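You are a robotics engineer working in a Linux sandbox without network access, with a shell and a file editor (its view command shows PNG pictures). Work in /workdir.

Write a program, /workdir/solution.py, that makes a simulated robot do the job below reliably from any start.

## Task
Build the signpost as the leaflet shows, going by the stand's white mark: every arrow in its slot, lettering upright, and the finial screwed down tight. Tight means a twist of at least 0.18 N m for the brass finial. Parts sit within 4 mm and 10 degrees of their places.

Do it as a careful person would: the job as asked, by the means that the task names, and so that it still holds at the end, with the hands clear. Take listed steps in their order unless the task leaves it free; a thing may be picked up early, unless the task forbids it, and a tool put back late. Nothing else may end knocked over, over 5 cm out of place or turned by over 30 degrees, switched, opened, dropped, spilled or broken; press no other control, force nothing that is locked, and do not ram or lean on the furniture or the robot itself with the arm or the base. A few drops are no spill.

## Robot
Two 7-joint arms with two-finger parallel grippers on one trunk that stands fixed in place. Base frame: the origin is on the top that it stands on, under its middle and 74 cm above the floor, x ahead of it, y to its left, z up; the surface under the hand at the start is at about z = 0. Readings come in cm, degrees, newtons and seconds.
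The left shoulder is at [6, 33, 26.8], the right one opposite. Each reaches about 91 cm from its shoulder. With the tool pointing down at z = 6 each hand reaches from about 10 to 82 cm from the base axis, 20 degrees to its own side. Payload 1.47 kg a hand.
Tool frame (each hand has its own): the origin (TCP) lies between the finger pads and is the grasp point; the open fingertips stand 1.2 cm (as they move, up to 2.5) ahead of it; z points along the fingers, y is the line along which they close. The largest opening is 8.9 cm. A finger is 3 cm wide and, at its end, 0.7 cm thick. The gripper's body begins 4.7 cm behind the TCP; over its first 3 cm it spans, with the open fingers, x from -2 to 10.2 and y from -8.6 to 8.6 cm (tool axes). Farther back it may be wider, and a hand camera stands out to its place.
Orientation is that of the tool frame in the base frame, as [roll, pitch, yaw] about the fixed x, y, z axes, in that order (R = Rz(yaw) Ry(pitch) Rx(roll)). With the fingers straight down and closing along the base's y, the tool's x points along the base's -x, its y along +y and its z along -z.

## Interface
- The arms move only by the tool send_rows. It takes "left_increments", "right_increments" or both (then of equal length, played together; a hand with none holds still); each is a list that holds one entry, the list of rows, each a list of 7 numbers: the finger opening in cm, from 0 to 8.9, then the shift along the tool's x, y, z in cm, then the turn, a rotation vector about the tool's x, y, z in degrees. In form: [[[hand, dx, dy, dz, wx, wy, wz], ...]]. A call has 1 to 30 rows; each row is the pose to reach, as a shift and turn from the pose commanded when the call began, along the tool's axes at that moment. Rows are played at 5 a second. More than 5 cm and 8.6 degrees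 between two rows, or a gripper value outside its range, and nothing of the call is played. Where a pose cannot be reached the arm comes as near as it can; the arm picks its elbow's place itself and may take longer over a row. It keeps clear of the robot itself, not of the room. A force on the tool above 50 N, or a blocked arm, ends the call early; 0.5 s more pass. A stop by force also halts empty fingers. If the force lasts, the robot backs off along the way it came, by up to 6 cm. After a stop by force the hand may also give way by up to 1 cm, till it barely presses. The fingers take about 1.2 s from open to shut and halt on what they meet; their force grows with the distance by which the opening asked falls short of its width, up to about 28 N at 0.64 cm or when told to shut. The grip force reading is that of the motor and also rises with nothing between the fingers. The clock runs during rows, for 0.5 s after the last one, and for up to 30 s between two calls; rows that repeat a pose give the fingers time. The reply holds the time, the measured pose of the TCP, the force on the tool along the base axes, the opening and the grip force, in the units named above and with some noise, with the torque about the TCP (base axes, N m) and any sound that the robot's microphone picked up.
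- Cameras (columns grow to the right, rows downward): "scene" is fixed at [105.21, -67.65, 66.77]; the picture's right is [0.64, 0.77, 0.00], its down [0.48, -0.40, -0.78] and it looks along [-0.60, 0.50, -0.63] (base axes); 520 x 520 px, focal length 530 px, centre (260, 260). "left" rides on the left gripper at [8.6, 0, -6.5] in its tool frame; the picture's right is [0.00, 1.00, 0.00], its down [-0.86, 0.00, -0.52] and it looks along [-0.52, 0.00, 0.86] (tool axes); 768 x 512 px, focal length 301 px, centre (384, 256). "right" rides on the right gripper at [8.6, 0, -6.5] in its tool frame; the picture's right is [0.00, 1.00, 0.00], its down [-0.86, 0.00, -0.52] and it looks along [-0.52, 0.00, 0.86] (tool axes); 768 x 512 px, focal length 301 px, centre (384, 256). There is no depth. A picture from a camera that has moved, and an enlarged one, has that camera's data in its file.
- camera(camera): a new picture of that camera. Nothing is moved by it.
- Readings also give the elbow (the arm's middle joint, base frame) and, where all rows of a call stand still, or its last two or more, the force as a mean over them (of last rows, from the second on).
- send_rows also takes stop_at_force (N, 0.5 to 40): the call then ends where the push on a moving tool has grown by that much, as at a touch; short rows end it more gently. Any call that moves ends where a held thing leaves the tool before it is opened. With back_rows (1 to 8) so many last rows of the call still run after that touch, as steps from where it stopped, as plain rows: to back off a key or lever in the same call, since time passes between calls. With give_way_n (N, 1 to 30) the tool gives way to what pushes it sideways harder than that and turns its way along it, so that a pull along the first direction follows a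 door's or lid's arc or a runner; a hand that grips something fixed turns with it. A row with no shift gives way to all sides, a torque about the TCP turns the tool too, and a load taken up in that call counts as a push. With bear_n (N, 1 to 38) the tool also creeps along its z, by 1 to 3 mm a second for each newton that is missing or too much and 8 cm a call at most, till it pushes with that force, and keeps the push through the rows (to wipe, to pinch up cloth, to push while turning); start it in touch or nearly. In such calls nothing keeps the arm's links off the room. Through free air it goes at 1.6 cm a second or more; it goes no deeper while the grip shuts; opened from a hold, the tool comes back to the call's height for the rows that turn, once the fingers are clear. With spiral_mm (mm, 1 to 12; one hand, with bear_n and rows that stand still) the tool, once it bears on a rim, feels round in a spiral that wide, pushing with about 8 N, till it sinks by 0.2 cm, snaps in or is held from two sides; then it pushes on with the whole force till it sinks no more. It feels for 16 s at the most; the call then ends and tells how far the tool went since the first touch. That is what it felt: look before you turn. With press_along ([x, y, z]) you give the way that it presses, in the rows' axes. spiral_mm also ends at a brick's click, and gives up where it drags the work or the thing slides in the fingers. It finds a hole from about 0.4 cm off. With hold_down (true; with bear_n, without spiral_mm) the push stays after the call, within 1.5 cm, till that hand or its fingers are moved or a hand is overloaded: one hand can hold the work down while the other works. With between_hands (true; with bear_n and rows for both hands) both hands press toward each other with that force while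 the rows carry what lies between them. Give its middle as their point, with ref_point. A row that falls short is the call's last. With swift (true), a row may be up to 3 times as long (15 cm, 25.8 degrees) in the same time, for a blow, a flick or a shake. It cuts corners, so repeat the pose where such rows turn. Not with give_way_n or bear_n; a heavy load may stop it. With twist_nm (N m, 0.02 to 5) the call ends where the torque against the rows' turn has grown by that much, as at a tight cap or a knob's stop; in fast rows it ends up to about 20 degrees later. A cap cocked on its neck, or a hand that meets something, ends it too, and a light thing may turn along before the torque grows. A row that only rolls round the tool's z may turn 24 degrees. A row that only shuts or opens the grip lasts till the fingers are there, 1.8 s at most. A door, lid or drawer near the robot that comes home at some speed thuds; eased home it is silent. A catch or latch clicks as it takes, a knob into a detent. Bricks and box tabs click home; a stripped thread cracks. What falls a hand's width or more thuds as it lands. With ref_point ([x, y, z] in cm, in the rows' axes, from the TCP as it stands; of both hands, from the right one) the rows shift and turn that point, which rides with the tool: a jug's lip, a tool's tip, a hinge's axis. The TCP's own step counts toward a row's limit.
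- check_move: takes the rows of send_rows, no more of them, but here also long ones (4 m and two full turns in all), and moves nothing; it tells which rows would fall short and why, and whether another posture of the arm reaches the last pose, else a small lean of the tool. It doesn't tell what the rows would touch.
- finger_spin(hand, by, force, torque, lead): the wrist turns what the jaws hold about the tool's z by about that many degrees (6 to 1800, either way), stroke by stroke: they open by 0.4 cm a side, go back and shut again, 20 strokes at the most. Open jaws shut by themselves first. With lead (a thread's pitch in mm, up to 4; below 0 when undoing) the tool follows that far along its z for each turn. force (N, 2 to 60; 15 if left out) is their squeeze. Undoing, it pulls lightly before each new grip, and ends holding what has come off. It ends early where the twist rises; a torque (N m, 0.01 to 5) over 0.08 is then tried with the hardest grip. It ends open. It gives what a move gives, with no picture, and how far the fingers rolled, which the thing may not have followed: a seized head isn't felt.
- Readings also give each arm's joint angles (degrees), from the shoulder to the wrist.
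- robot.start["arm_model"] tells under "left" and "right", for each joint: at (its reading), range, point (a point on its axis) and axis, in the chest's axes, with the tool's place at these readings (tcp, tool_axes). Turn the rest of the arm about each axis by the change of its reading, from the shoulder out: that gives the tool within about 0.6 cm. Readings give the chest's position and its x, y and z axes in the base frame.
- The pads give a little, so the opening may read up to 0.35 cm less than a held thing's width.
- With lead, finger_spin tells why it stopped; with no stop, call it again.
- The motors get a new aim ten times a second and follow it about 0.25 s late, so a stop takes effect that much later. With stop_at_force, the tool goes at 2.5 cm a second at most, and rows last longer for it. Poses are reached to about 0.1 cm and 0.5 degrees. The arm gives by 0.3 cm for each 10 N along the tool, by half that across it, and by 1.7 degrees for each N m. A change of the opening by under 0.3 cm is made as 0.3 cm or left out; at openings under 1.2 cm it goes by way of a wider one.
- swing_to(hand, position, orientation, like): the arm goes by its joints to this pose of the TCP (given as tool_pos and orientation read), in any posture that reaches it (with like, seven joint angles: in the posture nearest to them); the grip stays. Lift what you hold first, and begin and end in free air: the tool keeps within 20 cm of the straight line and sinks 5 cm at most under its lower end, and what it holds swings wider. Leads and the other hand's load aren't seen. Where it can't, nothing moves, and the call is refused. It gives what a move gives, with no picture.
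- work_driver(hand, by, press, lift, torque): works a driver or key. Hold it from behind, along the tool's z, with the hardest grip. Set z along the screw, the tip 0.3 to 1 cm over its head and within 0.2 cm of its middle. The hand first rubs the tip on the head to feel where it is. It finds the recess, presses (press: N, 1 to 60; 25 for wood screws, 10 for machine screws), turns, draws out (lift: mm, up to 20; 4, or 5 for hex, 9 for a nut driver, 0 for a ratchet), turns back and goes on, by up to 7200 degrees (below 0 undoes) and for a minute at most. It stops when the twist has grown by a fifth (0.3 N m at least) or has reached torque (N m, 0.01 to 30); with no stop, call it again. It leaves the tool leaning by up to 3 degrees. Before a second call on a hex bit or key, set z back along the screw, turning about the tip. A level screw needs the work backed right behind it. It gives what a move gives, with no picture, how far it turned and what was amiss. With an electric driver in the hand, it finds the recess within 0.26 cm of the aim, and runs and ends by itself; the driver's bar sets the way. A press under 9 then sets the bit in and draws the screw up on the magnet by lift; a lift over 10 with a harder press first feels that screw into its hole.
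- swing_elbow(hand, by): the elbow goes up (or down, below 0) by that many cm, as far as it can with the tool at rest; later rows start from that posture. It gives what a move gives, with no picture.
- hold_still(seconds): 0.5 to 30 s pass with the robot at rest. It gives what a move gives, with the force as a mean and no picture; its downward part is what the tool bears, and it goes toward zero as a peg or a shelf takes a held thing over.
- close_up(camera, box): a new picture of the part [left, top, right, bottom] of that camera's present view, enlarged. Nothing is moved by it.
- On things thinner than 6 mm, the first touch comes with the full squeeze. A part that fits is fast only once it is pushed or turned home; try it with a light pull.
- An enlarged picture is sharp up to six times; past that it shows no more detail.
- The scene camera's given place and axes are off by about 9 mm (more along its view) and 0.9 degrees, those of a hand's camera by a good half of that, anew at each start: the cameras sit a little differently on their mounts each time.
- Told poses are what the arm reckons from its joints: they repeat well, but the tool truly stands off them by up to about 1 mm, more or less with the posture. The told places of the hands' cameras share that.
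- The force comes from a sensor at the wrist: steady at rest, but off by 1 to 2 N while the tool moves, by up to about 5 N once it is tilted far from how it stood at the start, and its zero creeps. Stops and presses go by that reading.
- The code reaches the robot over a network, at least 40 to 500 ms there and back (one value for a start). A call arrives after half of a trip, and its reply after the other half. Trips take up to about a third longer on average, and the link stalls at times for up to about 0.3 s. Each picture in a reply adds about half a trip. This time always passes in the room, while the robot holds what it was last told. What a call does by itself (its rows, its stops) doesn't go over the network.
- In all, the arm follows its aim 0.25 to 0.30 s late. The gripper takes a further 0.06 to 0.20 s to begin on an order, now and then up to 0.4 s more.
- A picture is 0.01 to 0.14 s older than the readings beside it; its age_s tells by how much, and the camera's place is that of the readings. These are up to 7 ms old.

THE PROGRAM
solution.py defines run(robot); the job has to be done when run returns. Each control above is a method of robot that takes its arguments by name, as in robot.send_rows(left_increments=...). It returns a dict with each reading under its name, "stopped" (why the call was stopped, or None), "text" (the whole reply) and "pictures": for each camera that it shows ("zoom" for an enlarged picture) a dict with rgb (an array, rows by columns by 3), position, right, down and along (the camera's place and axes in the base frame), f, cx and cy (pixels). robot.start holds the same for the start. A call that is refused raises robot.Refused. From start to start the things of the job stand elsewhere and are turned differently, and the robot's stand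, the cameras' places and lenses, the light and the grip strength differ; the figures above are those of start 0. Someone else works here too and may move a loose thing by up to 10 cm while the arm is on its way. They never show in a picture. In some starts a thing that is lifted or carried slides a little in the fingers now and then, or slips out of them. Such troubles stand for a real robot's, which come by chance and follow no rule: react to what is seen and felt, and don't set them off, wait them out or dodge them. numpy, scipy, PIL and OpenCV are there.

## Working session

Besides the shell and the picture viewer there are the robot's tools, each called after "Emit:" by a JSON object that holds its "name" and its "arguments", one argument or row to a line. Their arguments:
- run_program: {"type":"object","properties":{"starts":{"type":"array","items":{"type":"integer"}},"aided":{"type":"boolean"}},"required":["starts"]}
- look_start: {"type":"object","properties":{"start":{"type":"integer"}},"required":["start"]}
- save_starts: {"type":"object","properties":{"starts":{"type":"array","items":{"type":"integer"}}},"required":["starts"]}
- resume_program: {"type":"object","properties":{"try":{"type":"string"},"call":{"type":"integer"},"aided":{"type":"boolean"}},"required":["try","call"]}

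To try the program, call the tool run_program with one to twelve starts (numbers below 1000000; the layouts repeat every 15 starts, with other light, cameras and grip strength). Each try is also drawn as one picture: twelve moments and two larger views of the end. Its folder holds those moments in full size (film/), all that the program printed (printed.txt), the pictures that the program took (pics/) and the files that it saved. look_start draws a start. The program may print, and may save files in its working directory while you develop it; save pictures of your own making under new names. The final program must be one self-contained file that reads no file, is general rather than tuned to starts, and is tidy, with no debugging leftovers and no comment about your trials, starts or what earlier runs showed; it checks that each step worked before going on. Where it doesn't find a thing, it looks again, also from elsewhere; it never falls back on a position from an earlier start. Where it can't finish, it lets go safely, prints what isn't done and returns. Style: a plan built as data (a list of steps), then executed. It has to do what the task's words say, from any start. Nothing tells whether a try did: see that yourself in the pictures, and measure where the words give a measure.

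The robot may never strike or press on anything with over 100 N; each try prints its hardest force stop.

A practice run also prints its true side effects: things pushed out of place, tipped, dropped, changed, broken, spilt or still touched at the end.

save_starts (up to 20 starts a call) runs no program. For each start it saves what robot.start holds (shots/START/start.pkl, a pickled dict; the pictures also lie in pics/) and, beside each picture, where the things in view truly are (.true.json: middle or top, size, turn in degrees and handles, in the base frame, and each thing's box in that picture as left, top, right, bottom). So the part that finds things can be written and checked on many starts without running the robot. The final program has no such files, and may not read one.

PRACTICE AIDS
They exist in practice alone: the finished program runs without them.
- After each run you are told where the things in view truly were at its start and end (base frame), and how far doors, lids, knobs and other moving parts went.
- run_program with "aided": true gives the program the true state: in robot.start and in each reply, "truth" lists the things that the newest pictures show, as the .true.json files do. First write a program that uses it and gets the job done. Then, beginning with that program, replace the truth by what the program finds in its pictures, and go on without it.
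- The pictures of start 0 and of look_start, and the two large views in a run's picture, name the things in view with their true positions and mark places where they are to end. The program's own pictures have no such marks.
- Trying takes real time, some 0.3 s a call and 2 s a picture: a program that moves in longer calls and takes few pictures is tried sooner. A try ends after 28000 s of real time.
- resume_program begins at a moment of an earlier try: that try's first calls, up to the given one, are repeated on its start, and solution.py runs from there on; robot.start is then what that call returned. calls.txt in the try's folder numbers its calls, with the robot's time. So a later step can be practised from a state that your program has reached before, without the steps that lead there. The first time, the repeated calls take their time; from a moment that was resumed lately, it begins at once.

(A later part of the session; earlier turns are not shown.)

```bash
cd /workdir && cat dev/src/65_plan.py dev/src/70_worker.py dev/src/80_handler.py
```

```text
# ---------------------------------------------------------------- the plan

@dataclass
class Step:
    """A part and its place: the height of its middle and, for an arrow, its way from the mark (anticlockwise)."""
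    kind: str
    height: float
    colour: str = ""
    way: float = 0.0

    def __str__(self):
        return f"{self.name} at {self.height:.1f} cm"

    @property
    def name(self):
        return f"{self.colour} {self.kind}".strip()

    @property
    def seat(self):
        """The part's pose in the stand's frame."""
        return turn(z=self.way) @ shift(ARROW_OUT * (self.kind == "arrow"), 0, self.height)

    @property
    def lead(self):
        """The point of the part that goes in first, in its own frame."""
        return np.array([-4.5 * (self.kind == "arrow"), 0, lowest(self.kind, turn())])

    @property
    def entry(self):
        """How far above its seat the part enters its slot or meets what goes through it."""
        if self.kind == "arrow":
            return BLOCK_HEIGHT / 2 - SLOT_FLOOR
        return (STUD_TOP if self.kind in ("roof", "finial") else POST_TOP) - self.height - self.lead[2]

    @property
    def block_height(self):
        """For an arrow, the height of its block's middle."""
        return self.height + self.lead[2] - SLOT_FLOOR


# The leaflet's tiers from the bottom up: each is a block with these arrows.
TIERS = [{"yellow": 0, "blue": -90, "red": 90}, {"orange": -90, "green": 180},
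         {"white": 0, "purple": 90}, {"pink": -90, "black": 90}]


def make_plan():
    plan, top = [Step("collar", FOOT_TOP + COLLAR_HEIGHT / 2)], FOOT_TOP + COLLAR_HEIGHT
    for arrows in TIERS:
        middle, top = top + BLOCK_HEIGHT / 2, top + BLOCK_HEIGHT
        plan += [Step("block", middle)]
        plan += [Step("arrow", middle + SLOT_FLOOR + 1.3, colour, way) for colour, way in arrows.items()]
    return plan + [Step("roof", top + 0.7), Step("finial", top + 1.4 + 1.65)]
# ---------------------------------------------------------------- getting about and looking

PARKING = {"left": shift(0, 78, 42) @ downward(60), "right": shift(32, -53, 45) @ downward(0)}
# Where the camera stands to look the table over, and where it looks; and how both shift for a second look.
SURVEY = [((26, 20, 48), (23, 9, 0)), ((46, 1, 50), (41.5, -9.5, 0)), ((65, -22.5, 46), (62, -31, 0)),
          ((56.5, -45, 50), (61.5, -32, 0)), ((38, -26, 52), (43, -13, 0)), ((18, -3, 50), (21, 7, 0))]
SURVEY_SHIFTS = [(0, 0, 0), (7, -7, -3), (-2, 7, 6)]
LEAFLET_VIEW = np.array([(60, -31, 46), (40, -54, 13)])
# How the camera stands to the stand while its mount is measured: its way, its tilt, and how far aside it aims.
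STAND_VIEWS = [(100, 14, 0), (10, -12, 17), (10, 30, 0), (10, 14, -19), (-80, 14, 0), (-160, 22, 0)]


class Worker:
    """Moves the arms about above the table and keeps the scene up to date."""

    def __init__(self, robot):
        readings = dict(robot.start)
        self.right, self.left = self.arms = [Arm(robot, name, readings) for name in ("right", "left")]
        for arm, other in itertools.permutations(self.arms):
            arm.neighbour = other.bulk(next(other.postures(PARKING[other.name])))
        self.fixed = Camera(robot, "scene", readings)
        self.scene = Scene()

    def travel(self, arm, pose, joints):
        """Swings the arm between high poses, by neutral postures where the way is not free; tells if it got there."""
        tall, hand = self.scene.tall(arm.load), np.r_[skin(hand_boxes(round(arm.opening)), 2.5), arm.outline()]
        floor = 22 if self.scene.all("leaflet") else SAFE

        def clearance(posture):
            points = apply(arm.forward(posture)[0], hand)
            return min(points[:, 2].min() - floor, distances(points, tall).min() - 3, arm.leeway(posture, tall))

        def leeway(start, end):
            count = int(np.abs(end - start).max() / 7) + 3
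            return min(map(clearance, np.linspace(start, end, count)[1:-1])) - tightest

        tightest = min(0, clearance(arm.joints), max(clearance(joints), -2))
        roll = (arm.joints[6] + joints[6]) / 2
        neutral = [np.array([angle, -10, 0, 92, 0, 102, roll]) for angle in (20, 45, -5, 62, -30)]
        ways, refusals = [], 0
        for vias in itertools.chain([()], zip(neutral), itertools.permutations(neutral[1:], 2)):
            stops = [arm.joints, *vias, joints]
            ways.append((min(map(leeway, stops, stops[1:])), vias))
            if ways[-1][0] > -0.3:
                if arm.swing_by(vias, pose, joints):
                    return True
                refusals += 1
                if refusals == 2:
                    return False
        room, vias = max(ways, key=lambda way: way[0] - 0.3 * len(way[1]))
        return room + tightest > -3 and arm.swing_by(vias, pose, joints)

    def park(self, arm):
        pose = PARKING[arm.name]
        if apart(arm.aim, pose)[0] > 1 and not self.travel(arm, pose, next(arm.postures(pose))):
            raise Trouble(f"the {arm.name} arm finds no way to its parking place")

    def ready(self, arm):
        """Gets the other arm out of the way, and this one's camera measured."""
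        self.park(self.left if arm is self.right else self.right)
        if arm.mount is None and self.scene.stand:
            middle = self.scene.stand.at + 10 * UP
            views = [self.look(arm, middle + 38 * (turn(z=yaw) @ turn(y=tilt))[:3, 2], middle, 36, yaw, aside)
                     for yaw, tilt, aside in np.add(STAND_VIEWS, [heading(middle - arm.pivots[1]), 0, 0])]
            others = self.scene.blinds(shift(*middle), self.scene.stand)
            pose = calibrate(arm, views, self.scene.stand.pose, others)
            if pose is None:
                raise Astray("the views of the stand don't agree")
            self.scene.put_stand(pose)
            if self.fixed.mount is None:
                calibrate_fixed(self.fixed, pose, others + arm.bulk(arm.joints))

    def aim_camera(self, arm, eye, target, yaw):
        """Brings the camera to the eye, looking at the target, with the hand high; tells whether it could."""
        tall = self.scene.tall(arm.load)
        for twist in (0, 30, -30, 60, -60, 100, -100, 140, -140, 180):
            pose = facing(eye, target, yaw + twist)
            hand = apply(pose, arm.outline())
            pose = shift(z=max(SAFE - hand[:, 2].min(), 0)) @ pose
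            if distances(hand, TRUNK).min() > 6 and slant(pose) > 135 and arm.strain(pose) < np.inf:
                for joints in arm.postures(pose):
                    if arm.leeway(joints, tall) > 1:
                        return self.travel(arm, pose, joints)
        return False

    def look(self, arm, eye, target, width, yaw, aside=0.0):
        """A view of the target from the eye, or from as near to it as the arm gets; the camera may aim aside."""
        inward = unit((arm.pivots[1] - eye) * [1, 1, 0])
        if any(self.aim_camera(arm, eye + pull * inward, target + aside * level(yaw + 90), yaw)
               for pull in (0, 5, 10, 16, 23, -8)):
            return arm.picture(target, width)
        raise Trouble(f"the {arm.name} camera can't be brought to look at {target.round()}")

    def close_views(self, thing, earlier):
        """Two new slanting views of a part from different sides, the first one on its lettering if it has any."""
        arm, views, blinds = self.right, [], self.scene.blinds(thing.pose, thing)
        surface = apply(thing.pose, thing.shape.points)
        eyes = [thing.at + 39 * UP + reach * level(way) for way in range(0, 360, 30) for reach in (14, 26, 40)]

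        def merit(eye):
            way = unit(eye - thing.at)
            worth = -4 * hidden(surface, eye, blinds).mean() - norm((eye - arm.aim[:3, 3])[:2]) / 150
            worth -= sum(norm(eye - view.pose[:3, 3]) < 8 for view in earlier)
            if views:
                return worth + min(norm(way - unit(views[0].pose[:3, 3] - thing.at)), 0.7)
            return worth + 2 * min(abs(way @ thing.pose[:3, 1]), 0.65) * (thing.kind == "arrow") + 0.5 * way[2]

        for _ in range(2):
            if any(self.aim_camera(arm, eye, thing.at, heading(eye - thing.at))
                   for eye in sorted(eyes, key=merit, reverse=True)):
                views.append(arm.picture(thing.at, 30))
        return views

    def examine(self, views):
        """Looks closely at the parts that are in doubt, and forgets those that prove to be none."""
        scene, close = self.scene, []
        scene.name_arrows(views)
        for thing in sorted(scene.all(*PARTS), key=lambda thing: thing.at[1] - thing.at[0]):
            for attempt in range(3):
                if attempt and not thing.sure:
                    close += self.close_views(thing, close)
                showing = [view for view in close if view.sees(apply(thing.pose, thing.shape.hull)).all()]
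                if not thing.sure and len(showing) > 1:
                    scene.settle(thing, showing)
            if not thing.sure:
                scene.things.remove(thing)
                scene.mirages.append(thing)

    def find_stand(self, views):
        scene = self.scene
        found = scene.confirm(scene.stand, views) if scene.stand else None
        if found and found.score > 0.6:
            return scene.put_stand(found.pose)
        rough = next(EdgeSpace(views, 0.45).peaks("stand", LYING["stand"][0], False, 1), None)
        if rough is None:
            raise Astray("the stand is not to be seen")
        scene.things += [] if scene.stand else [Thing("stand", rough)]
        scene.put_stand(rough)
        if self.right.mount is not None:
            scene.put_stand(scene.confirm(scene.stand, views, 1.0).pose)

    def survey(self):
        """Looks the table over, and again from elsewhere, till every thing is found."""
        arm, scene = self.right, self.scene
        self.park(self.left)
        if not arm.load:
            arm.set_grip(WIDE)
        for offset in np.array(SURVEY_SHIFTS):
            views = [self.look(arm, eye + offset, target + offset * [1, 1, 0], 78, 45) for eye, target in SURVEY]
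            self.find_stand(views)
            facing_leaflet = self.look(arm, *LEAFLET_VIEW, 72, 45)
            self.ready(arm)
            for thing in scene.loose("leaflet", "board", *PARTS):
                if thing not in (self.left.load, arm.load):
                    found = scene.confirm(thing, [facing_leaflet, *views])
                    thing.pose = found.pose
                    if found.score < 0.55:
                        scene.things.remove(thing)
            if not scene.all("leaflet"):
                scene.things.append(Thing("leaflet", find_leaflet([facing_leaflet, *views], LEAFLET_VIEW[1]).pose))
            scene.mirages = []
            for _ in range(3):
                mirages = len(scene.mirages)
                scene.discover(views)
                self.examine(views)
                if len(scene.mirages) == mirages:
                    break
            if not any(map(scene.lacking, COUNTS)):
                return
# ---------------------------------------------------------------- taking parts up and setting them down

GUARD = {"stop_at_force": 7}                        # among the things, every move ends at a touch
FEEL = {"stop_at_force": 3, "stride": 0.1}          # a slow move that is meant to touch
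HOVER = 0.9                                         # how far above its place a part is lined up
# How far a part may move in the tool's frame as the fingers shut on it, and when it slides between them.
SHUTTING = (0.01, 0.08, 0.01, 0.4, 0.1, 0.4)
SLIDING = (0.4, 0.01, 0.4, 0.1, 6.0, 0.1)
PROOF = 15                                          # how many more edge points must fit to show that it has slid


def in_hand(hold, deviations):
    """The covariance of a held thing's pose in its own axes, from deviations in the tool's axes."""
    return carry(inv(hold)) * np.square(deviations) @ carry(inv(hold)).T


class Handler(Worker):
    """Grasps, carries and releases parts, and checks each of these."""

    def __init__(self, robot):
        super().__init__(robot)
        self.barred = []        # the arms and tool poses that have failed

    def planner(self, thing):
        return Planner(self.arms, self.scene, thing, self.barred)

    def check_scene(self, view):
        """Makes sure that the things in a view are still where they were."""
        scene = self.scene
        for thing in scene.loose("stand", *PARTS):
            if thing is not view.camera.load:
                found = scene.confirm(thing, [view], 0.8 if thing is scene.stand else 0.3)
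                if found.count > 50 and found.score < 0.55:
                    log("LOW", thing, thing.at, round(found.score, 2), found.count)
                if found.count > 50 and found.score < 0.4:
                    raise Astray(f"the {thing} is not where it was")
                if thing is scene.stand and found.count > 80 and found.score > 0.65:
                    log("stand", round(found.score, 2), found.count, to_step(inv(thing.pose) @ found.pose))
                    scene.put_stand(found.pose)

    def side_views(self, arm):
        """The fixed camera's view of the load, if that is by the stand and in sight."""
        thing, pose, lens = arm.load, arm.load_pose, self.fixed.lens
        lens.blinds = arm.bulk(arm.joints, round(arm.opening, 1))
        if (self.fixed.mount is None or norm(pose[:3, 3] - self.scene.stand.at - 16 * UP) > 14
                or lens.sees(apply(pose, thing.shape.hull), self.scene.blinds(pose, thing)).mean() < 0.3):
            return []
        view = self.fixed.zoom(pose[:3, 3], 16)
        view.blinds, view.wobble = lens.blinds, 0.0006
        return [view]

    def check_hold(self, arm, view=None):
        """Measures how the load sits in the fingers."""
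        thing, (hold, doubt) = arm.load, arm.taken
        if not arm.grips_load:
            raise Astray(f"the {thing} is no longer in the fingers")
        views = [view or arm.picture(arm.load_pose[:3, 3], 17), *self.side_views(arm)]
        views[0].load, views[0].swell = [], 0.03
        others = self.scene.blinds(arm.load_pose, thing)
        found = fit(thing.shape, arm.pose @ hold, views, others, doubt, (0.2, 0.12, 0.08, 0.06))
        slack, reaches, slid = doubt + in_hand(hold, SLIDING), (0.4, 0.25, 0.15, 0.1, 0.06), found
        for x, z, tilt in itertools.product((0, -0.6, 0.6), (0, 0.5, -0.5, 1.0), (0, -12, 12)):
            start = arm.pose @ shift(x, 0, z + 1) @ turn(y=tilt) @ shift(z=-1) @ hold
            other = fit(thing.shape, start, views, others, slack, reaches)
            slid = other if other.score > slid.score + 0.02 else slid
            if slid.score > 0.68:
                break
        log("hold", thing, len(views), round(found.score, 2), found.count, to_step(inv(arm.pose) @ found.pose @ inv(hold)),
            "loose", round(slid.score, 2), to_step(inv(arm.pose) @ slid.pose @ inv(hold)))
        record(self, arm, views, others)
        if slid.score > 0.6 and (slid.score - found.score) * slid.count > PROOF:
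            log("SLID")
            found = slid
            arm.taken = inv(arm.pose) @ found.pose, found.doubt + in_hand(hold, SHUTTING)
        if found.count > 2 * PROOF:
            arm.hold = inv(arm.pose) @ found.pose
        views[0].load, views[0].swell = moved(arm.load_pose, thing.shape.bulk), arm.lens.swell

    def approach(self, arm, route):
        """Brings the hand to the high end of a route."""
        self.barred.append((arm, route.tool))
        if not self.travel(arm, route.high, route.joints):
            raise Unreachable(f"the {arm.name} arm can't get over {route.tool[:3, 3].round()}")
        self.barred.pop()
        arm.route = route

    def vet(self, arm):
        """Makes sure that the arm, with its fingers as they are, can follow its route down."""
        route = arm.route
        if not arm.can_go(route.above, route.near, route.tool):
            self.barred.append((arm, route.tool))
            raise Unreachable(f"the {arm.name} arm can't get to {route.tool[:3, 3].round()}")

    def rise(self, arm):
        """Draws the hand straight up, and on into the free air by the way that it came."""
        low = apply(arm.aim, arm.outline())[:, 2].min()
        if not self.scene.stand and low < SAFE + 9:
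            arm.go(shift(z=SAFE + 10 - low) @ arm.aim, **GUARD)
        elif arm.route and low < SAFE - 1:
            arm.go(shift(z=max(arm.route.above[2, 3] - arm.aim[2, 3], 0)) @ arm.aim, arm.route.high, **GUARD)
        arm.route = None

    def reach_for(self, thing, leg):
        """Brings the hand near to a part, after a last close look; returns the part's fit and the tool's pose on it."""
        arm, route = leg.arm, leg.route
        arm.set_grip(WIDE)
        self.approach(arm, route)
        views = [arm.picture(thing.at, 60)]
        self.check_scene(views[0])
        arm.set_grip(leg.width + leg.spare)
        self.vet(arm)
        self.barred.append((arm, route.tool))
        arm.go(route.above, **GUARD)
        views.append(arm.picture(thing.at, 16))
        found = self.scene.confirm(thing, views)
        log("sight", thing, round(found.score, 2), found.count, to_step(inv(thing.pose) @ found.pose))
        if found.score < 0.5:
            raise Astray(f"the {thing} is not where it was")
        correction, thing.pose = found.pose @ inv(thing.pose), found.pose
        arm.go(correction @ route.near, **GUARD)
        return found, correction @ route.tool

    def fetch(self, thing, leg):
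        """Takes a part up."""
        arm = leg.arm
        found, tool = self.reach_for(thing, leg)
        near = arm.aim
        arm.go(tool, **GUARD)
        arm.set_grip(0)
        arm.hold, arm.span = inv(arm.pose) @ tool @ leg.hold, leg.width
        log("grip", arm.opening, leg.width, arm.reading("grasp_force"))
        if not arm.grips_load:
            arm.set_grip(leg.width + leg.spare)
            raise Astray(f"the fingers missed the {thing}")
        self.barred.pop()
        arm.load, arm.taken = thing, (arm.hold, found.doubt + in_hand(arm.hold, SHUTTING))
        arm.go(near, leg.route.above, leg.route.high, stride=2)
        self.check_hold(arm)

    def push(self, thing, leg):
        """Pushes a part along with a finger, and looks where it has come to lie."""
        arm, run = leg.arm, leg.stage[:3, 3] - thing.at
        arm.go(self.reach_for(thing, leg)[1], **GUARD)
        arm.move(shift(*run + 0.6 * unit(run)) @ arm.aim, stride=0.25, stop_at_force=5)
        thing.pose = shift(*run) @ thing.pose
        arm.go(shift(*-0.4 * unit(run)) @ arm.aim)
        self.rise(arm)
        self.survey()

    def is_caught(self, arm, way):
        """Tries the load with a light pull that way."""
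        start = arm.aim
        caught = arm.move(shift(*0.5 * way) @ start, **FEEL)
        log("PULLED", bool(caught), to_step(inv(start) @ arm.pose))
        arm.go(start)
        return bool(caught)

    def let_go(self, arm):
        """Opens the fingers, draws the hand up, and returns the fit of the part as it has come to rest."""
        thing, thing.pose = arm.load, arm.load_pose
        arm.set_grip(arm.span + SPARE)
        arm.load = None
        arm.go(shift(z=arm.route.above[2, 3] - arm.aim[2, 3]) @ arm.aim, **GUARD)
        found = self.scene.confirm(thing, [arm.picture(thing.at, 16)], 0.3)
        log("left", thing, round(found.score, 2), found.count, to_step(inv(thing.pose) @ found.pose))
        self.rise(arm)
        return found

    def set_down(self, arm, poses):
        """Sets the load down on the table or a board, in the best of the poses."""
        thing = arm.load
        route = self.planner(thing).way_down(arm, poses)
        if route is None:
            raise Trouble(f"there is no way to set the {thing} down")
        pose = route.tool @ arm.hold
        self.approach(arm, route)
        self.vet(arm)
        self.check_scene(arm.picture(pose[:3, 3], 60))
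        arm.go(route.above, route.near, **GUARD)
        self.check_hold(arm)
        arm.go(shift(z=HOVER) @ pose @ inv(arm.hold), **GUARD)
        if not arm.move(shift(z=-2.5 * HOVER) @ arm.aim, **FEEL):
            raise Astray(f"the {thing} finds nothing to stand on")
        found = self.let_go(arm)
        if found.score < 0.5:
            raise Astray(f"the {thing} did not stay as it was set down")
        thing.pose = found.pose

    def put_aside(self, arm):
        """Sets the load down in a free place, or else where it was taken from."""
        planner = self.planner(arm.load)
        poses = [pose for pose, _ in planner.stagings()]
        self.set_down(arm, poses if planner.way_down(arm, poses) else [arm.load.pose])
```

```bash
cd /workdir && cat dev/src/85_builder.py dev/src/90_run.py dev/src/50_scene.py
```

```text
# ---------------------------------------------------------------- building the signpost

TIGHT = 0.18                # the least twist (N m) of a tight finial,
FIRM = 0.27                 # and the twist that it is turned to
PATIENCE = 24               # the weight of the troubles after which a step is given up


def nearest_alike(kind, pose, to):
    """Of the poses that look the same as this one, the one that is turned least from another."""
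    return max((pose @ alike for alike in SYMMETRIES[kind]), key=lambda twin: np.sum(twin[:3, :3] * to[:3, :3]))


class Builder(Handler):
    """Puts the parts in their places, step by step."""

    def sighting_poses(self, arm, planner, over, socket):
        """Two poses beside the one over the socket, from which the camera sees the socket well."""
        points = np.r_[skin(hand_boxes(arm.span), 0.8), apply(arm.hold, skin(arm.load.shape.bulk, 0.5))]
        blinds = hand_boxes(arm.span)[:10] + moved(arm.hold, arm.load.shape.bulk)
        sight, counts = unit(apply(over, CAMERA_AT) - apply(socket.pose, socket.shape.hull).mean(0)), {}
        for way in range(0, 360, 30):
            path = np.array([shift(*share * 4.5 * level(way)) @ over for share in np.linspace(0, 1, 6)])
            if planner.relief.margins(path, points).min() > 1:
                counts[way] = len(arm.lens.outline(socket.shape, inv(path[-1]) @ socket.pose, blinds)[0])

        def merit(ways):
            return min(map(counts.get, ways)) * norm(np.cross(level(ways[0]) - level(ways[1]), sight)) ** 0.5

        ways = max(itertools.combinations(counts, 2), key=merit, default=counts)
        return [shift(*4.5 * level(way)) @ over for way in ways]

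    def sight(self, arm, opening):
        """A view of an opening and the load, which also tells how the load sits."""
        middle = arm.load_pose[:3, 3]
        view = arm.picture(0.6 * opening + 0.4 * middle, 12 + 1.4 * norm(middle - opening))
        self.check_hold(arm, view)
        return view

    def find_seat(self, arm, step, socket, views):
        """Fits the post's tip, or the block that takes an arrow; returns the load's place by it."""
        stand, slotted = self.scene.stand, step.kind == "arrow"
        others = self.scene.blinds(socket.pose, arm.load, socket, stand) + moved(stand.pose, stand.shape.solids) * slotted
        found = fit(socket.shape, socket.pose, views, others, (0.2, 0.2, 0.04, 0.1, 0.1, 2 if slotted else 0.2),
                    (0.25, 0.15, 0.1, 0.06))
        log("socket", round(found.score, 2), found.count, to_step(inv(socket.pose) @ found.pose))
        if found.score < 0.45:
            raise Astray("the stand is not where it was")
        frame = nearest_alike("block", found.pose, stand.pose) @ shift(z=-step.block_height * slotted)
        seat = nearest_alike(step.kind, frame @ step.seat, arm.load_pose)
        return shift(*seat[:3, 3]) @ upright(seat)

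    def line_up(self, arm, step):
        """Brings the load just over its opening, and looks at that from both sides; returns the socket and views."""
        thing, scene, planner = arm.load, self.scene, self.planner(arm.load)
        route = planner.way_down(arm, [scene.stand.pose @ step.seat])
        if route is None:
            raise Stuck(f"the {thing} can't be put in its place as it is held")
        seat = inv(scene.stand.pose) @ route.tool @ arm.hold
        self.approach(arm, route)
        self.vet(arm)
        self.check_hold(arm)
        self.check_scene(arm.picture(scene.stand.at + 10 * UP, 45))
        socket, seat = Thing("tip", scene.stand.pose), scene.stand.pose @ seat
        if step.kind == "arrow":
            socket = min(scene.all("block"), key=lambda block: norm(block.at - scene.stand.at - step.height * UP))
        over = shift(z=step.entry + (3.3 if step.kind in ("collar", "block") else 1.5)) @ seat @ inv(arm.hold)
        arm.go(over, **GUARD)
        views = []
        for pose in self.sighting_poses(arm, planner, over, socket):
            arm.go(over, pose)
            views.append(self.sight(arm, apply(seat, step.lead) + step.entry * UP))
        arm.go(over)
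        return socket, views

    def touch_down(self, arm, step, socket, views):
        """Lowers the load from over its opening to well within it; returns its place, and whether it met anything."""
        seat = self.find_seat(arm, step, socket, views)
        arm.go(shift(z=step.entry + 1.5 * HOVER) @ seat @ inv(arm.hold), stride=1, **GUARD)
        views.append(self.sight(arm, apply(arm.load_pose, step.lead)))
        seat = self.find_seat(arm, step, socket, views)
        arm.go(shift(z=step.entry + HOVER) @ seat @ inv(arm.hold), stride=0.5, **GUARD)
        met = arm.move(shift(z=-HOVER - 1.1) @ arm.aim, **FEEL)
        if met:
            log("RIM", to_step(inv(shift(z=step.entry) @ seat) @ arm.load_pose), arm.reading("ft_force"))
        return seat, bool(met)

    def enter(self, arm, step):
        """Gets the load onto the post or into its slot, feeling round where it meets the rim; returns its place."""
        socket, views = self.line_up(arm, step)
        for radius in (2.5, 3.5, 4.5):
            seat, met = self.touch_down(arm, step, socket, views)
            if not met:
                return seat
            height = arm.pose[2, 3]
            arm.feel_down(5, radius)
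            log("FELT", to_step(inv(seat) @ arm.load_pose), arm.reading("ft_force"))
            if arm.pose[2, 3] < height - 0.5 and arm.load_pose[2, 3] < seat[2, 3] + step.entry - 0.6:
                return seat
            arm.go(shift(z=1.5 * HOVER) @ arm.aim, stride=0.5)
        raise Stuck(f"the {arm.load} won't go into its place")

    def insert(self, arm, step):
        """Slides the load down the post, or its slot, till it rests in its place; a jam is eased by turning it."""
        seat, slotted = self.enter(arm, step), step.kind == "arrow"

        def left():
            return arm.load_pose[2, 3] - seat[2, 3]

        for jams in range(6):
            if left() < 2.5 or not arm.move(shift(z=HOVER - left()) @ arm.aim, **GUARD):
                arm.move(shift(z=-max(left(), 0) - 0.7) @ arm.aim, **FEEL)
            log("SEATED", to_step(inv(seat) @ arm.load_pose), arm.reading("ft_force"), arm.reading("wrist_torque"))
            if not -0.4 < left() < 0.25:
                self.check_hold(arm)
            if -0.4 < left() < 0.25:
                return self.straighten(arm, step, seat) if slotted else None
            if left() < 0:
                break
            pose = arm.load_pose
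            eased = upright(pose) @ turn(y=-min(1 + jams, 3) * slotted) @ inv(pose)
            eased[:3, 3] = 0
            arm.move(about(apply(pose, step.lead + UP), eased) @ arm.aim)
            arm.feel_down(6 + jams, 2.5)
            log("FELT", to_step(inv(seat) @ arm.load_pose), arm.reading("ft_force"))
        if left() > 0.8 or (slotted and not self.is_caught(arm, seat[:3, 0])):
            raise Stuck(f"the {arm.load} does not come to rest in its place")

    def straighten(self, arm, step, seat):
        """Turns a seated arrow, within its play, till it points exactly its way from the post."""
        post, pose = apply(seat, [-ARROW_OUT, 0, 0]), arm.load_pose
        way = self.scene.stand.pose @ step.seat
        aside = (post - pose[:3, 3]) @ way[:3, 1] * way[:3, 1]
        turning = turn(z=heading(way[:3, :3].T @ pose[:3, 0]))
        stopped = arm.move(shift(*aside) @ about(pose[:3, 3], inv(turning)) @ arm.aim, **FEEL)
        log("STRAIGHT", aside @ way[:3, 1], to_step(turning)[5], bool(stopped), arm.reading("ft_force"))

    def start_thread(self, arm, step):
        """Gives the finial its first turn on the stud, and tries it with a light pull."""
        socket, views = self.line_up(arm, step)
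        seat, met = self.touch_down(arm, step, socket, views)
        if met:
            start, room = arm.aim, min(arm.limits[6, 1] - 15 - arm.joints[6], 260)
            arm.move(*[shift(z=-0.06 - PITCH * angle / 360) @ about(arm.load_pose[:3, 3], turn(z=-angle)) @ start
                       for angle in np.linspace(0, room, 38)])
            log("TURNED", room, to_step(inv(seat) @ arm.load_pose), arm.reading("ft_force"))
        if not (met and self.is_caught(arm, UP)):
            raise Stuck("the finial doesn't take the thread")

    def twist(self, arm):
        """Turns the finial with the hardest grip; returns the twist that it bears."""
        def torque():
            return arm.reading("wrist_torque")[2]

        zero = np.mean([arm.set_grip(arm.grip) or torque() for _ in range(5)])
        start, twists = arm.aim, []
        arm.set_grip(0)
        while len(twists) < 14 and np.mean([0, 0, *twists][-2:]) < FIRM:
            arm.move(arm.aim @ turn(z=1.5))
            twists.append(torque() - zero)
        arm.set_grip(arm.span + SPARE)
        arm.go(start)
        log("TWISTS", np.array(twists))
        return max(np.mean(twists[-2:]) * (len(twists) < 14), np.mean(twists[-8:]))

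    def screw(self, arm, step):
        """Screws the finial down and tight."""
        self.start_thread(arm, step)
        for _ in range(7):
            stopped = arm.spin(1000, FIRM)
            log("SPUN", stopped, arm.load_pose[2, 3], arm.reading("ft_force"))
            if stopped or arm.load_pose[2, 3] < step.height - 0.2:
                twist = self.twist(arm)
                print(f"the finial bears a twist of {twist:.2f} N m")
                if twist >= TIGHT:
                    return
        print("not done: the finial is not tight")

    def mount(self, arm, step):
        """Puts the load in its place on the stand, and sees that it sits there."""
        thing = arm.load
        (self.screw if step.kind == "finial" else self.insert)(arm, step)
        thing.seat = step.seat
        found = self.let_go(arm)
        if not self.accept(step, thing, found) and not self.find_seated(step, thing):
            raise Astray(f"the {thing} is not in its place")

    def accept(self, step, thing, found):
        """Counts a part as mounted if its fit shows it in its place."""
        stand = self.scene.stand.pose
        seat = nearest_alike(step.kind, stand @ step.seat, found.pose)
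        distance, angle = norm(apply(seat, step.lead) - apply(found.pose, step.lead)), slant(inv(seat) @ found.pose)
        log("accept", round(found.score, 2), round(distance, 2), round(angle, 1))
        if found.score < 0.55 or distance > 0.38 or angle > 9:
            return False
        thing.pose = shift(*found.pose[:2, 3], seat[2, 3]) @ upright(found.pose)
        thing.seat = inv(stand) @ thing.pose
        return True

    def find_seated(self, step, thing):
        """Looks whether a part that has left the fingers is in its place; if not, it counts as lost."""
        thing.pose, thing.seat = self.scene.stand.pose @ step.seat, step.seat
        self.scene.things.remove(thing)
        self.ready(self.right)
        if not self.accept(step, thing, self.scene.confirm(thing, self.close_views(thing, []), 0.3)):
            return False
        self.scene.things.append(thing)
        return True

    def next_leg(self, step):
        """The part for a step, and its next carry."""
        scene = self.scene
        things = [thing for thing in scene.loose(step.kind) if thing.colour == step.colour]
        if not things:
            raise Astray(f"no {step.name} is to be seen")
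        for thing in sorted(things, key=lambda thing: norm(thing.at - scene.stand.at)):
            planner = self.planner(thing)
            leg = planner.next_leg(scene.stand.pose @ step.seat)
            log("====", step, thing.at, planner.cost, leg and (leg.arm.name, leg.pushed, leg.stage is not None))
            if leg:
                return thing, leg
        raise Astray(f"there is no way to take hold of the {step.name}")

    def is_done(self, step):
        return any(thing.seat is not None and norm(thing.seat[:3, 3] - step.seat[:3, 3]) < 1
                   for thing in self.scene.all(step.kind))

    def perform(self, step):
        """Brings a part to its place, setting it down on the way where it needs a new grasp."""
        for arm in self.arms:
            if arm.load:
                self.ready(arm)
                self.mount(arm, step)
        for _ in range(7):
            if self.is_done(step):
                return
            thing, leg = self.next_leg(step)
            self.ready(leg.arm)
            if leg.pushed:
                self.push(thing, leg)
                continue
            self.fetch(thing, leg)
            if leg.stage is None:
                self.mount(leg.arm, step)
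            else:
                self.set_down(leg.arm, [leg.stage])
        raise Trouble(f"the {step.name} is getting no nearer to its place")

    def recover(self, step, trouble):
        """Gets the hands clear after a trouble, and the scene up to date."""
        for arm in self.arms:
            lost = arm.load if arm.load and not arm.grips_load else None
            if lost:
                arm.load = None
            self.rise(arm)
            if lost:
                self.find_seated(step, lost)
        if not isinstance(trouble, (Unreachable, Stuck)):
            self.survey()
        for arm in self.arms:
            if arm.load and isinstance(trouble, Stuck):
                self.ready(arm)
                self.put_aside(arm)

    def achieve(self, step, trouble=None):
        """Performs a step, and tries again where something goes wrong; tells whether it is done."""
        patience = PATIENCE
        while patience > 0:
            try:
                if trouble:
                    self.recover(step, trouble)
                self.perform(step)
                return True
            except Trouble as new:
                trouble, patience = new, patience - new.weight
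                print(f"{step}: {trouble}")
                log("TROUBLE", step, trouble)
        return False

    def finish(self):
        """Sets down what is still held, and takes the hands away."""
        for arm in self.arms:
            try:
                self.rise(arm)
                if arm.load and arm.grips_load:
                    self.ready(arm)
                    self.put_aside(arm)
                self.park(arm)
            except Trouble as trouble:
                print(trouble)
def run(robot):
    builder, plan = Builder(robot), make_plan()
    trouble = Astray("nothing has been seen yet")
    while plan and builder.achieve(plan[0], trouble):
        plan, trouble = plan[1:], None
    builder.finish()
    for step in plan:
        print(f"not done: {step}")
# ---------------------------------------------------------------- what is on the table

COUNTS = {"board": 2, "block": 4, "arrow": 9, "roof": 1, "collar": 1, "finial": 1}
# The rounds of a search: which kinds, how many of their ways to lie, whether tipped too, and the score asked.
SEARCHES = [(["board"], 1, False, 0.45), (PARTS[:4], 1, False, 0.68), (PARTS, 3, False, 0.68),
            (PARTS, 3, True, 0.6), (PARTS, 3, True, 0.42)]


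@dataclass(eq=False)
class Thing:
    kind: str
    pose: np.ndarray
    sure: bool = True           # whether its pose is beyond doubt, an arrow's top and bottom included
    colour: str = ""
    seat: np.ndarray = None     # its pose in the stand's frame, once it is on the stand

    def __str__(self):
        return f"{self.colour} {self.kind}".strip()

    @property
    def shape(self):
        return SHAPES[self.kind]

    @property
    def at(self):
        return self.pose[:3, 3]


class Scene:
    """The things as they were last seen."""

    def __init__(self):
        self.things = []
        self.mirages = []       # what looked like a part, but was none when seen closely

    def all(self, *kinds):
        return [thing for thing in self.things if thing.kind in kinds]

    def loose(self, *kinds):
        return [thing for thing in self.all(*kinds) if thing.seat is None]

    @property
    def stand(self):
        return next(iter(self.all("stand")), None)

    def put_stand(self, pose):
        self.stand.pose = pose
        for thing in self.things:
            if thing.seat is not None:
                thing.pose = pose @ thing.seat

    def bulk(self, *but):
        """The room that is taken, as boxes."""
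        return TRUNK + [part for thing in self.things if thing not in but
                        for part in moved(thing.pose, thing.shape.bulk)]

    def tall(self, *but):
        """The boxes that an arm's links might meet."""
        return [part for part in self.bulk(*but) if corners([part])[:, 2].max() > 6.5]

    def blinds(self, pose, *but):
        """The boxes that may hide a thing at that pose."""
        near = [thing for thing in self.things if thing not in but and
                (thing.kind in ("stand", "board", "leaflet") or norm(thing.at - pose[:3, 3]) < 14 + thing.at[2])]
        return TRUNK[:2] + [part for thing in near for part in moved(thing.pose, thing.shape.bulk)]

    def lacking(self, kind):
        return COUNTS[kind] - len(self.all(kind))

    def fits_in(self, kind, pose):
        """Whether a thing could be there, with all the others where they are."""
        if any(mirage.kind == kind and norm(mirage.at - pose[:3, 3]) < 1.5 for mirage in self.mirages):
            return False
        inner = apply(pose, 0.7 * SHAPES[kind].hull)
        inner = np.r_[inner, (inner + pose[:3, 3]) / 2, [pose[:3, 3]]]
        return inner[:, 2].min() > -0.1 and distances(inner, self.bulk()).min() > -0.1

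    def confirm(self, thing, views, radius=0.5):
        """Fits a thing that was seen before; returns the fit."""
        others = self.blinds(thing.pose, thing)
        if thing.kind not in PARTS:
            return align(thing.shape, thing.pose, views, radius, others, slack=(0.3, 0.3, 0.05, 0.05, 0.05, 0.5),
                         reaches=(0.4, 0.3, 0.2, 0.12))
        found = align(thing.shape, thing.pose, views, radius, others, slack=(0.3, 0.3, 0.3, 3, 3, 3))
        return found if thing.seat is not None else laid_flat(thing.kind, found, views, others)

    def tint(self, pose, half, views, *but):
        """The logarithms of the colour of a box's upper face over those of the boards."""
        wood = [paint(*moved(board.pose, board.shape.bulk)[0], views, self.bulk(board)) for board in self.all("board")]
        return paint(pose, half, views, self.blinds(pose, *but)) - np.mean(wood or 0, axis=0)

    def looks_right(self, kind, pose, views):
        """Whether a thing has the colour of its kind, where that is telling: the finial is of brass."""
        if kind != "finial":
            return True
        red, _, blue = self.tint(shift(*apply(pose, BALL_AT * UP)), (0.9, 0.9, 1.0), views)
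        log("tint", pose[:3, 3], round(red - blue, 2))
        return red - blue > -0.15

    def discover(self, views):
        """Searches the views for the things that are lacking, the plainly lying ones first."""
        for kinds, ways, tipped, enough in SEARCHES:
            kinds, boards = [kind for kind in kinds if self.lacking(kind)], self.all("board")
            if not kinds:
                continue
            space = EdgeSpace(views, 0.3, [board.pose for board in boards], self.bulk(*boards))
            candidates = [(kind, refine(kind, pose, views, self.blinds(pose)))
                          for kind in kinds for lying in LYING[kind][:ways]
                          for pose in space.peaks(kind, lying, tipped, self.lacking(kind) + len(self.mirages) + 2)]
            for kind, found in sorted(candidates, key=lambda candidate: -candidate[1].score):
                if (found.score > enough and self.lacking(kind) and self.fits_in(kind, found.pose)
                        and self.looks_right(kind, found.pose, views)):
                    plain = kind != "arrow" and found.score > 0.72 and slant(found.pose) < 1
                    self.things.append(Thing(kind, found.pose, sure=plain or kind == "board"))

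    def name_arrows(self, views):
        """Gives the arrows that have no colour yet those that are left over."""
        arrows = [arrow for arrow in self.all("arrow") if not arrow.colour]
        colours = [colour for colour in ARROWS if all(arrow.colour != colour for arrow in self.all("arrow"))]
        paints = [self.tint(arrow.pose, (4.7, 0.6, 1.3), views, arrow) for arrow in arrows]
        gaps = np.array([[norm(seen - ARROWS[colour][1]) for colour in colours] for seen in paints])
        for row, column in zip(*linear_sum_assignment(gaps)) if arrows else ():
            arrows[row].colour = colours[column]

    def settle(self, thing, views):
        """Makes sure of a part from close views; an arrow's word tells its top from its bottom."""
        others = self.blinds(thing.pose, thing)
        found = refine(thing.kind, thing.pose, views, others)
        if found.score < 0.58:
            return
        thing.pose, thing.sure = found.pose, True
        if thing.kind == "arrow":
            margin = uprightness(ARROWS[thing.colour][0], thing.pose, views, others)
            thing.pose, thing.sure = thing.pose @ turn(x=180 * (margin < 0)), abs(margin) > 0.3
```

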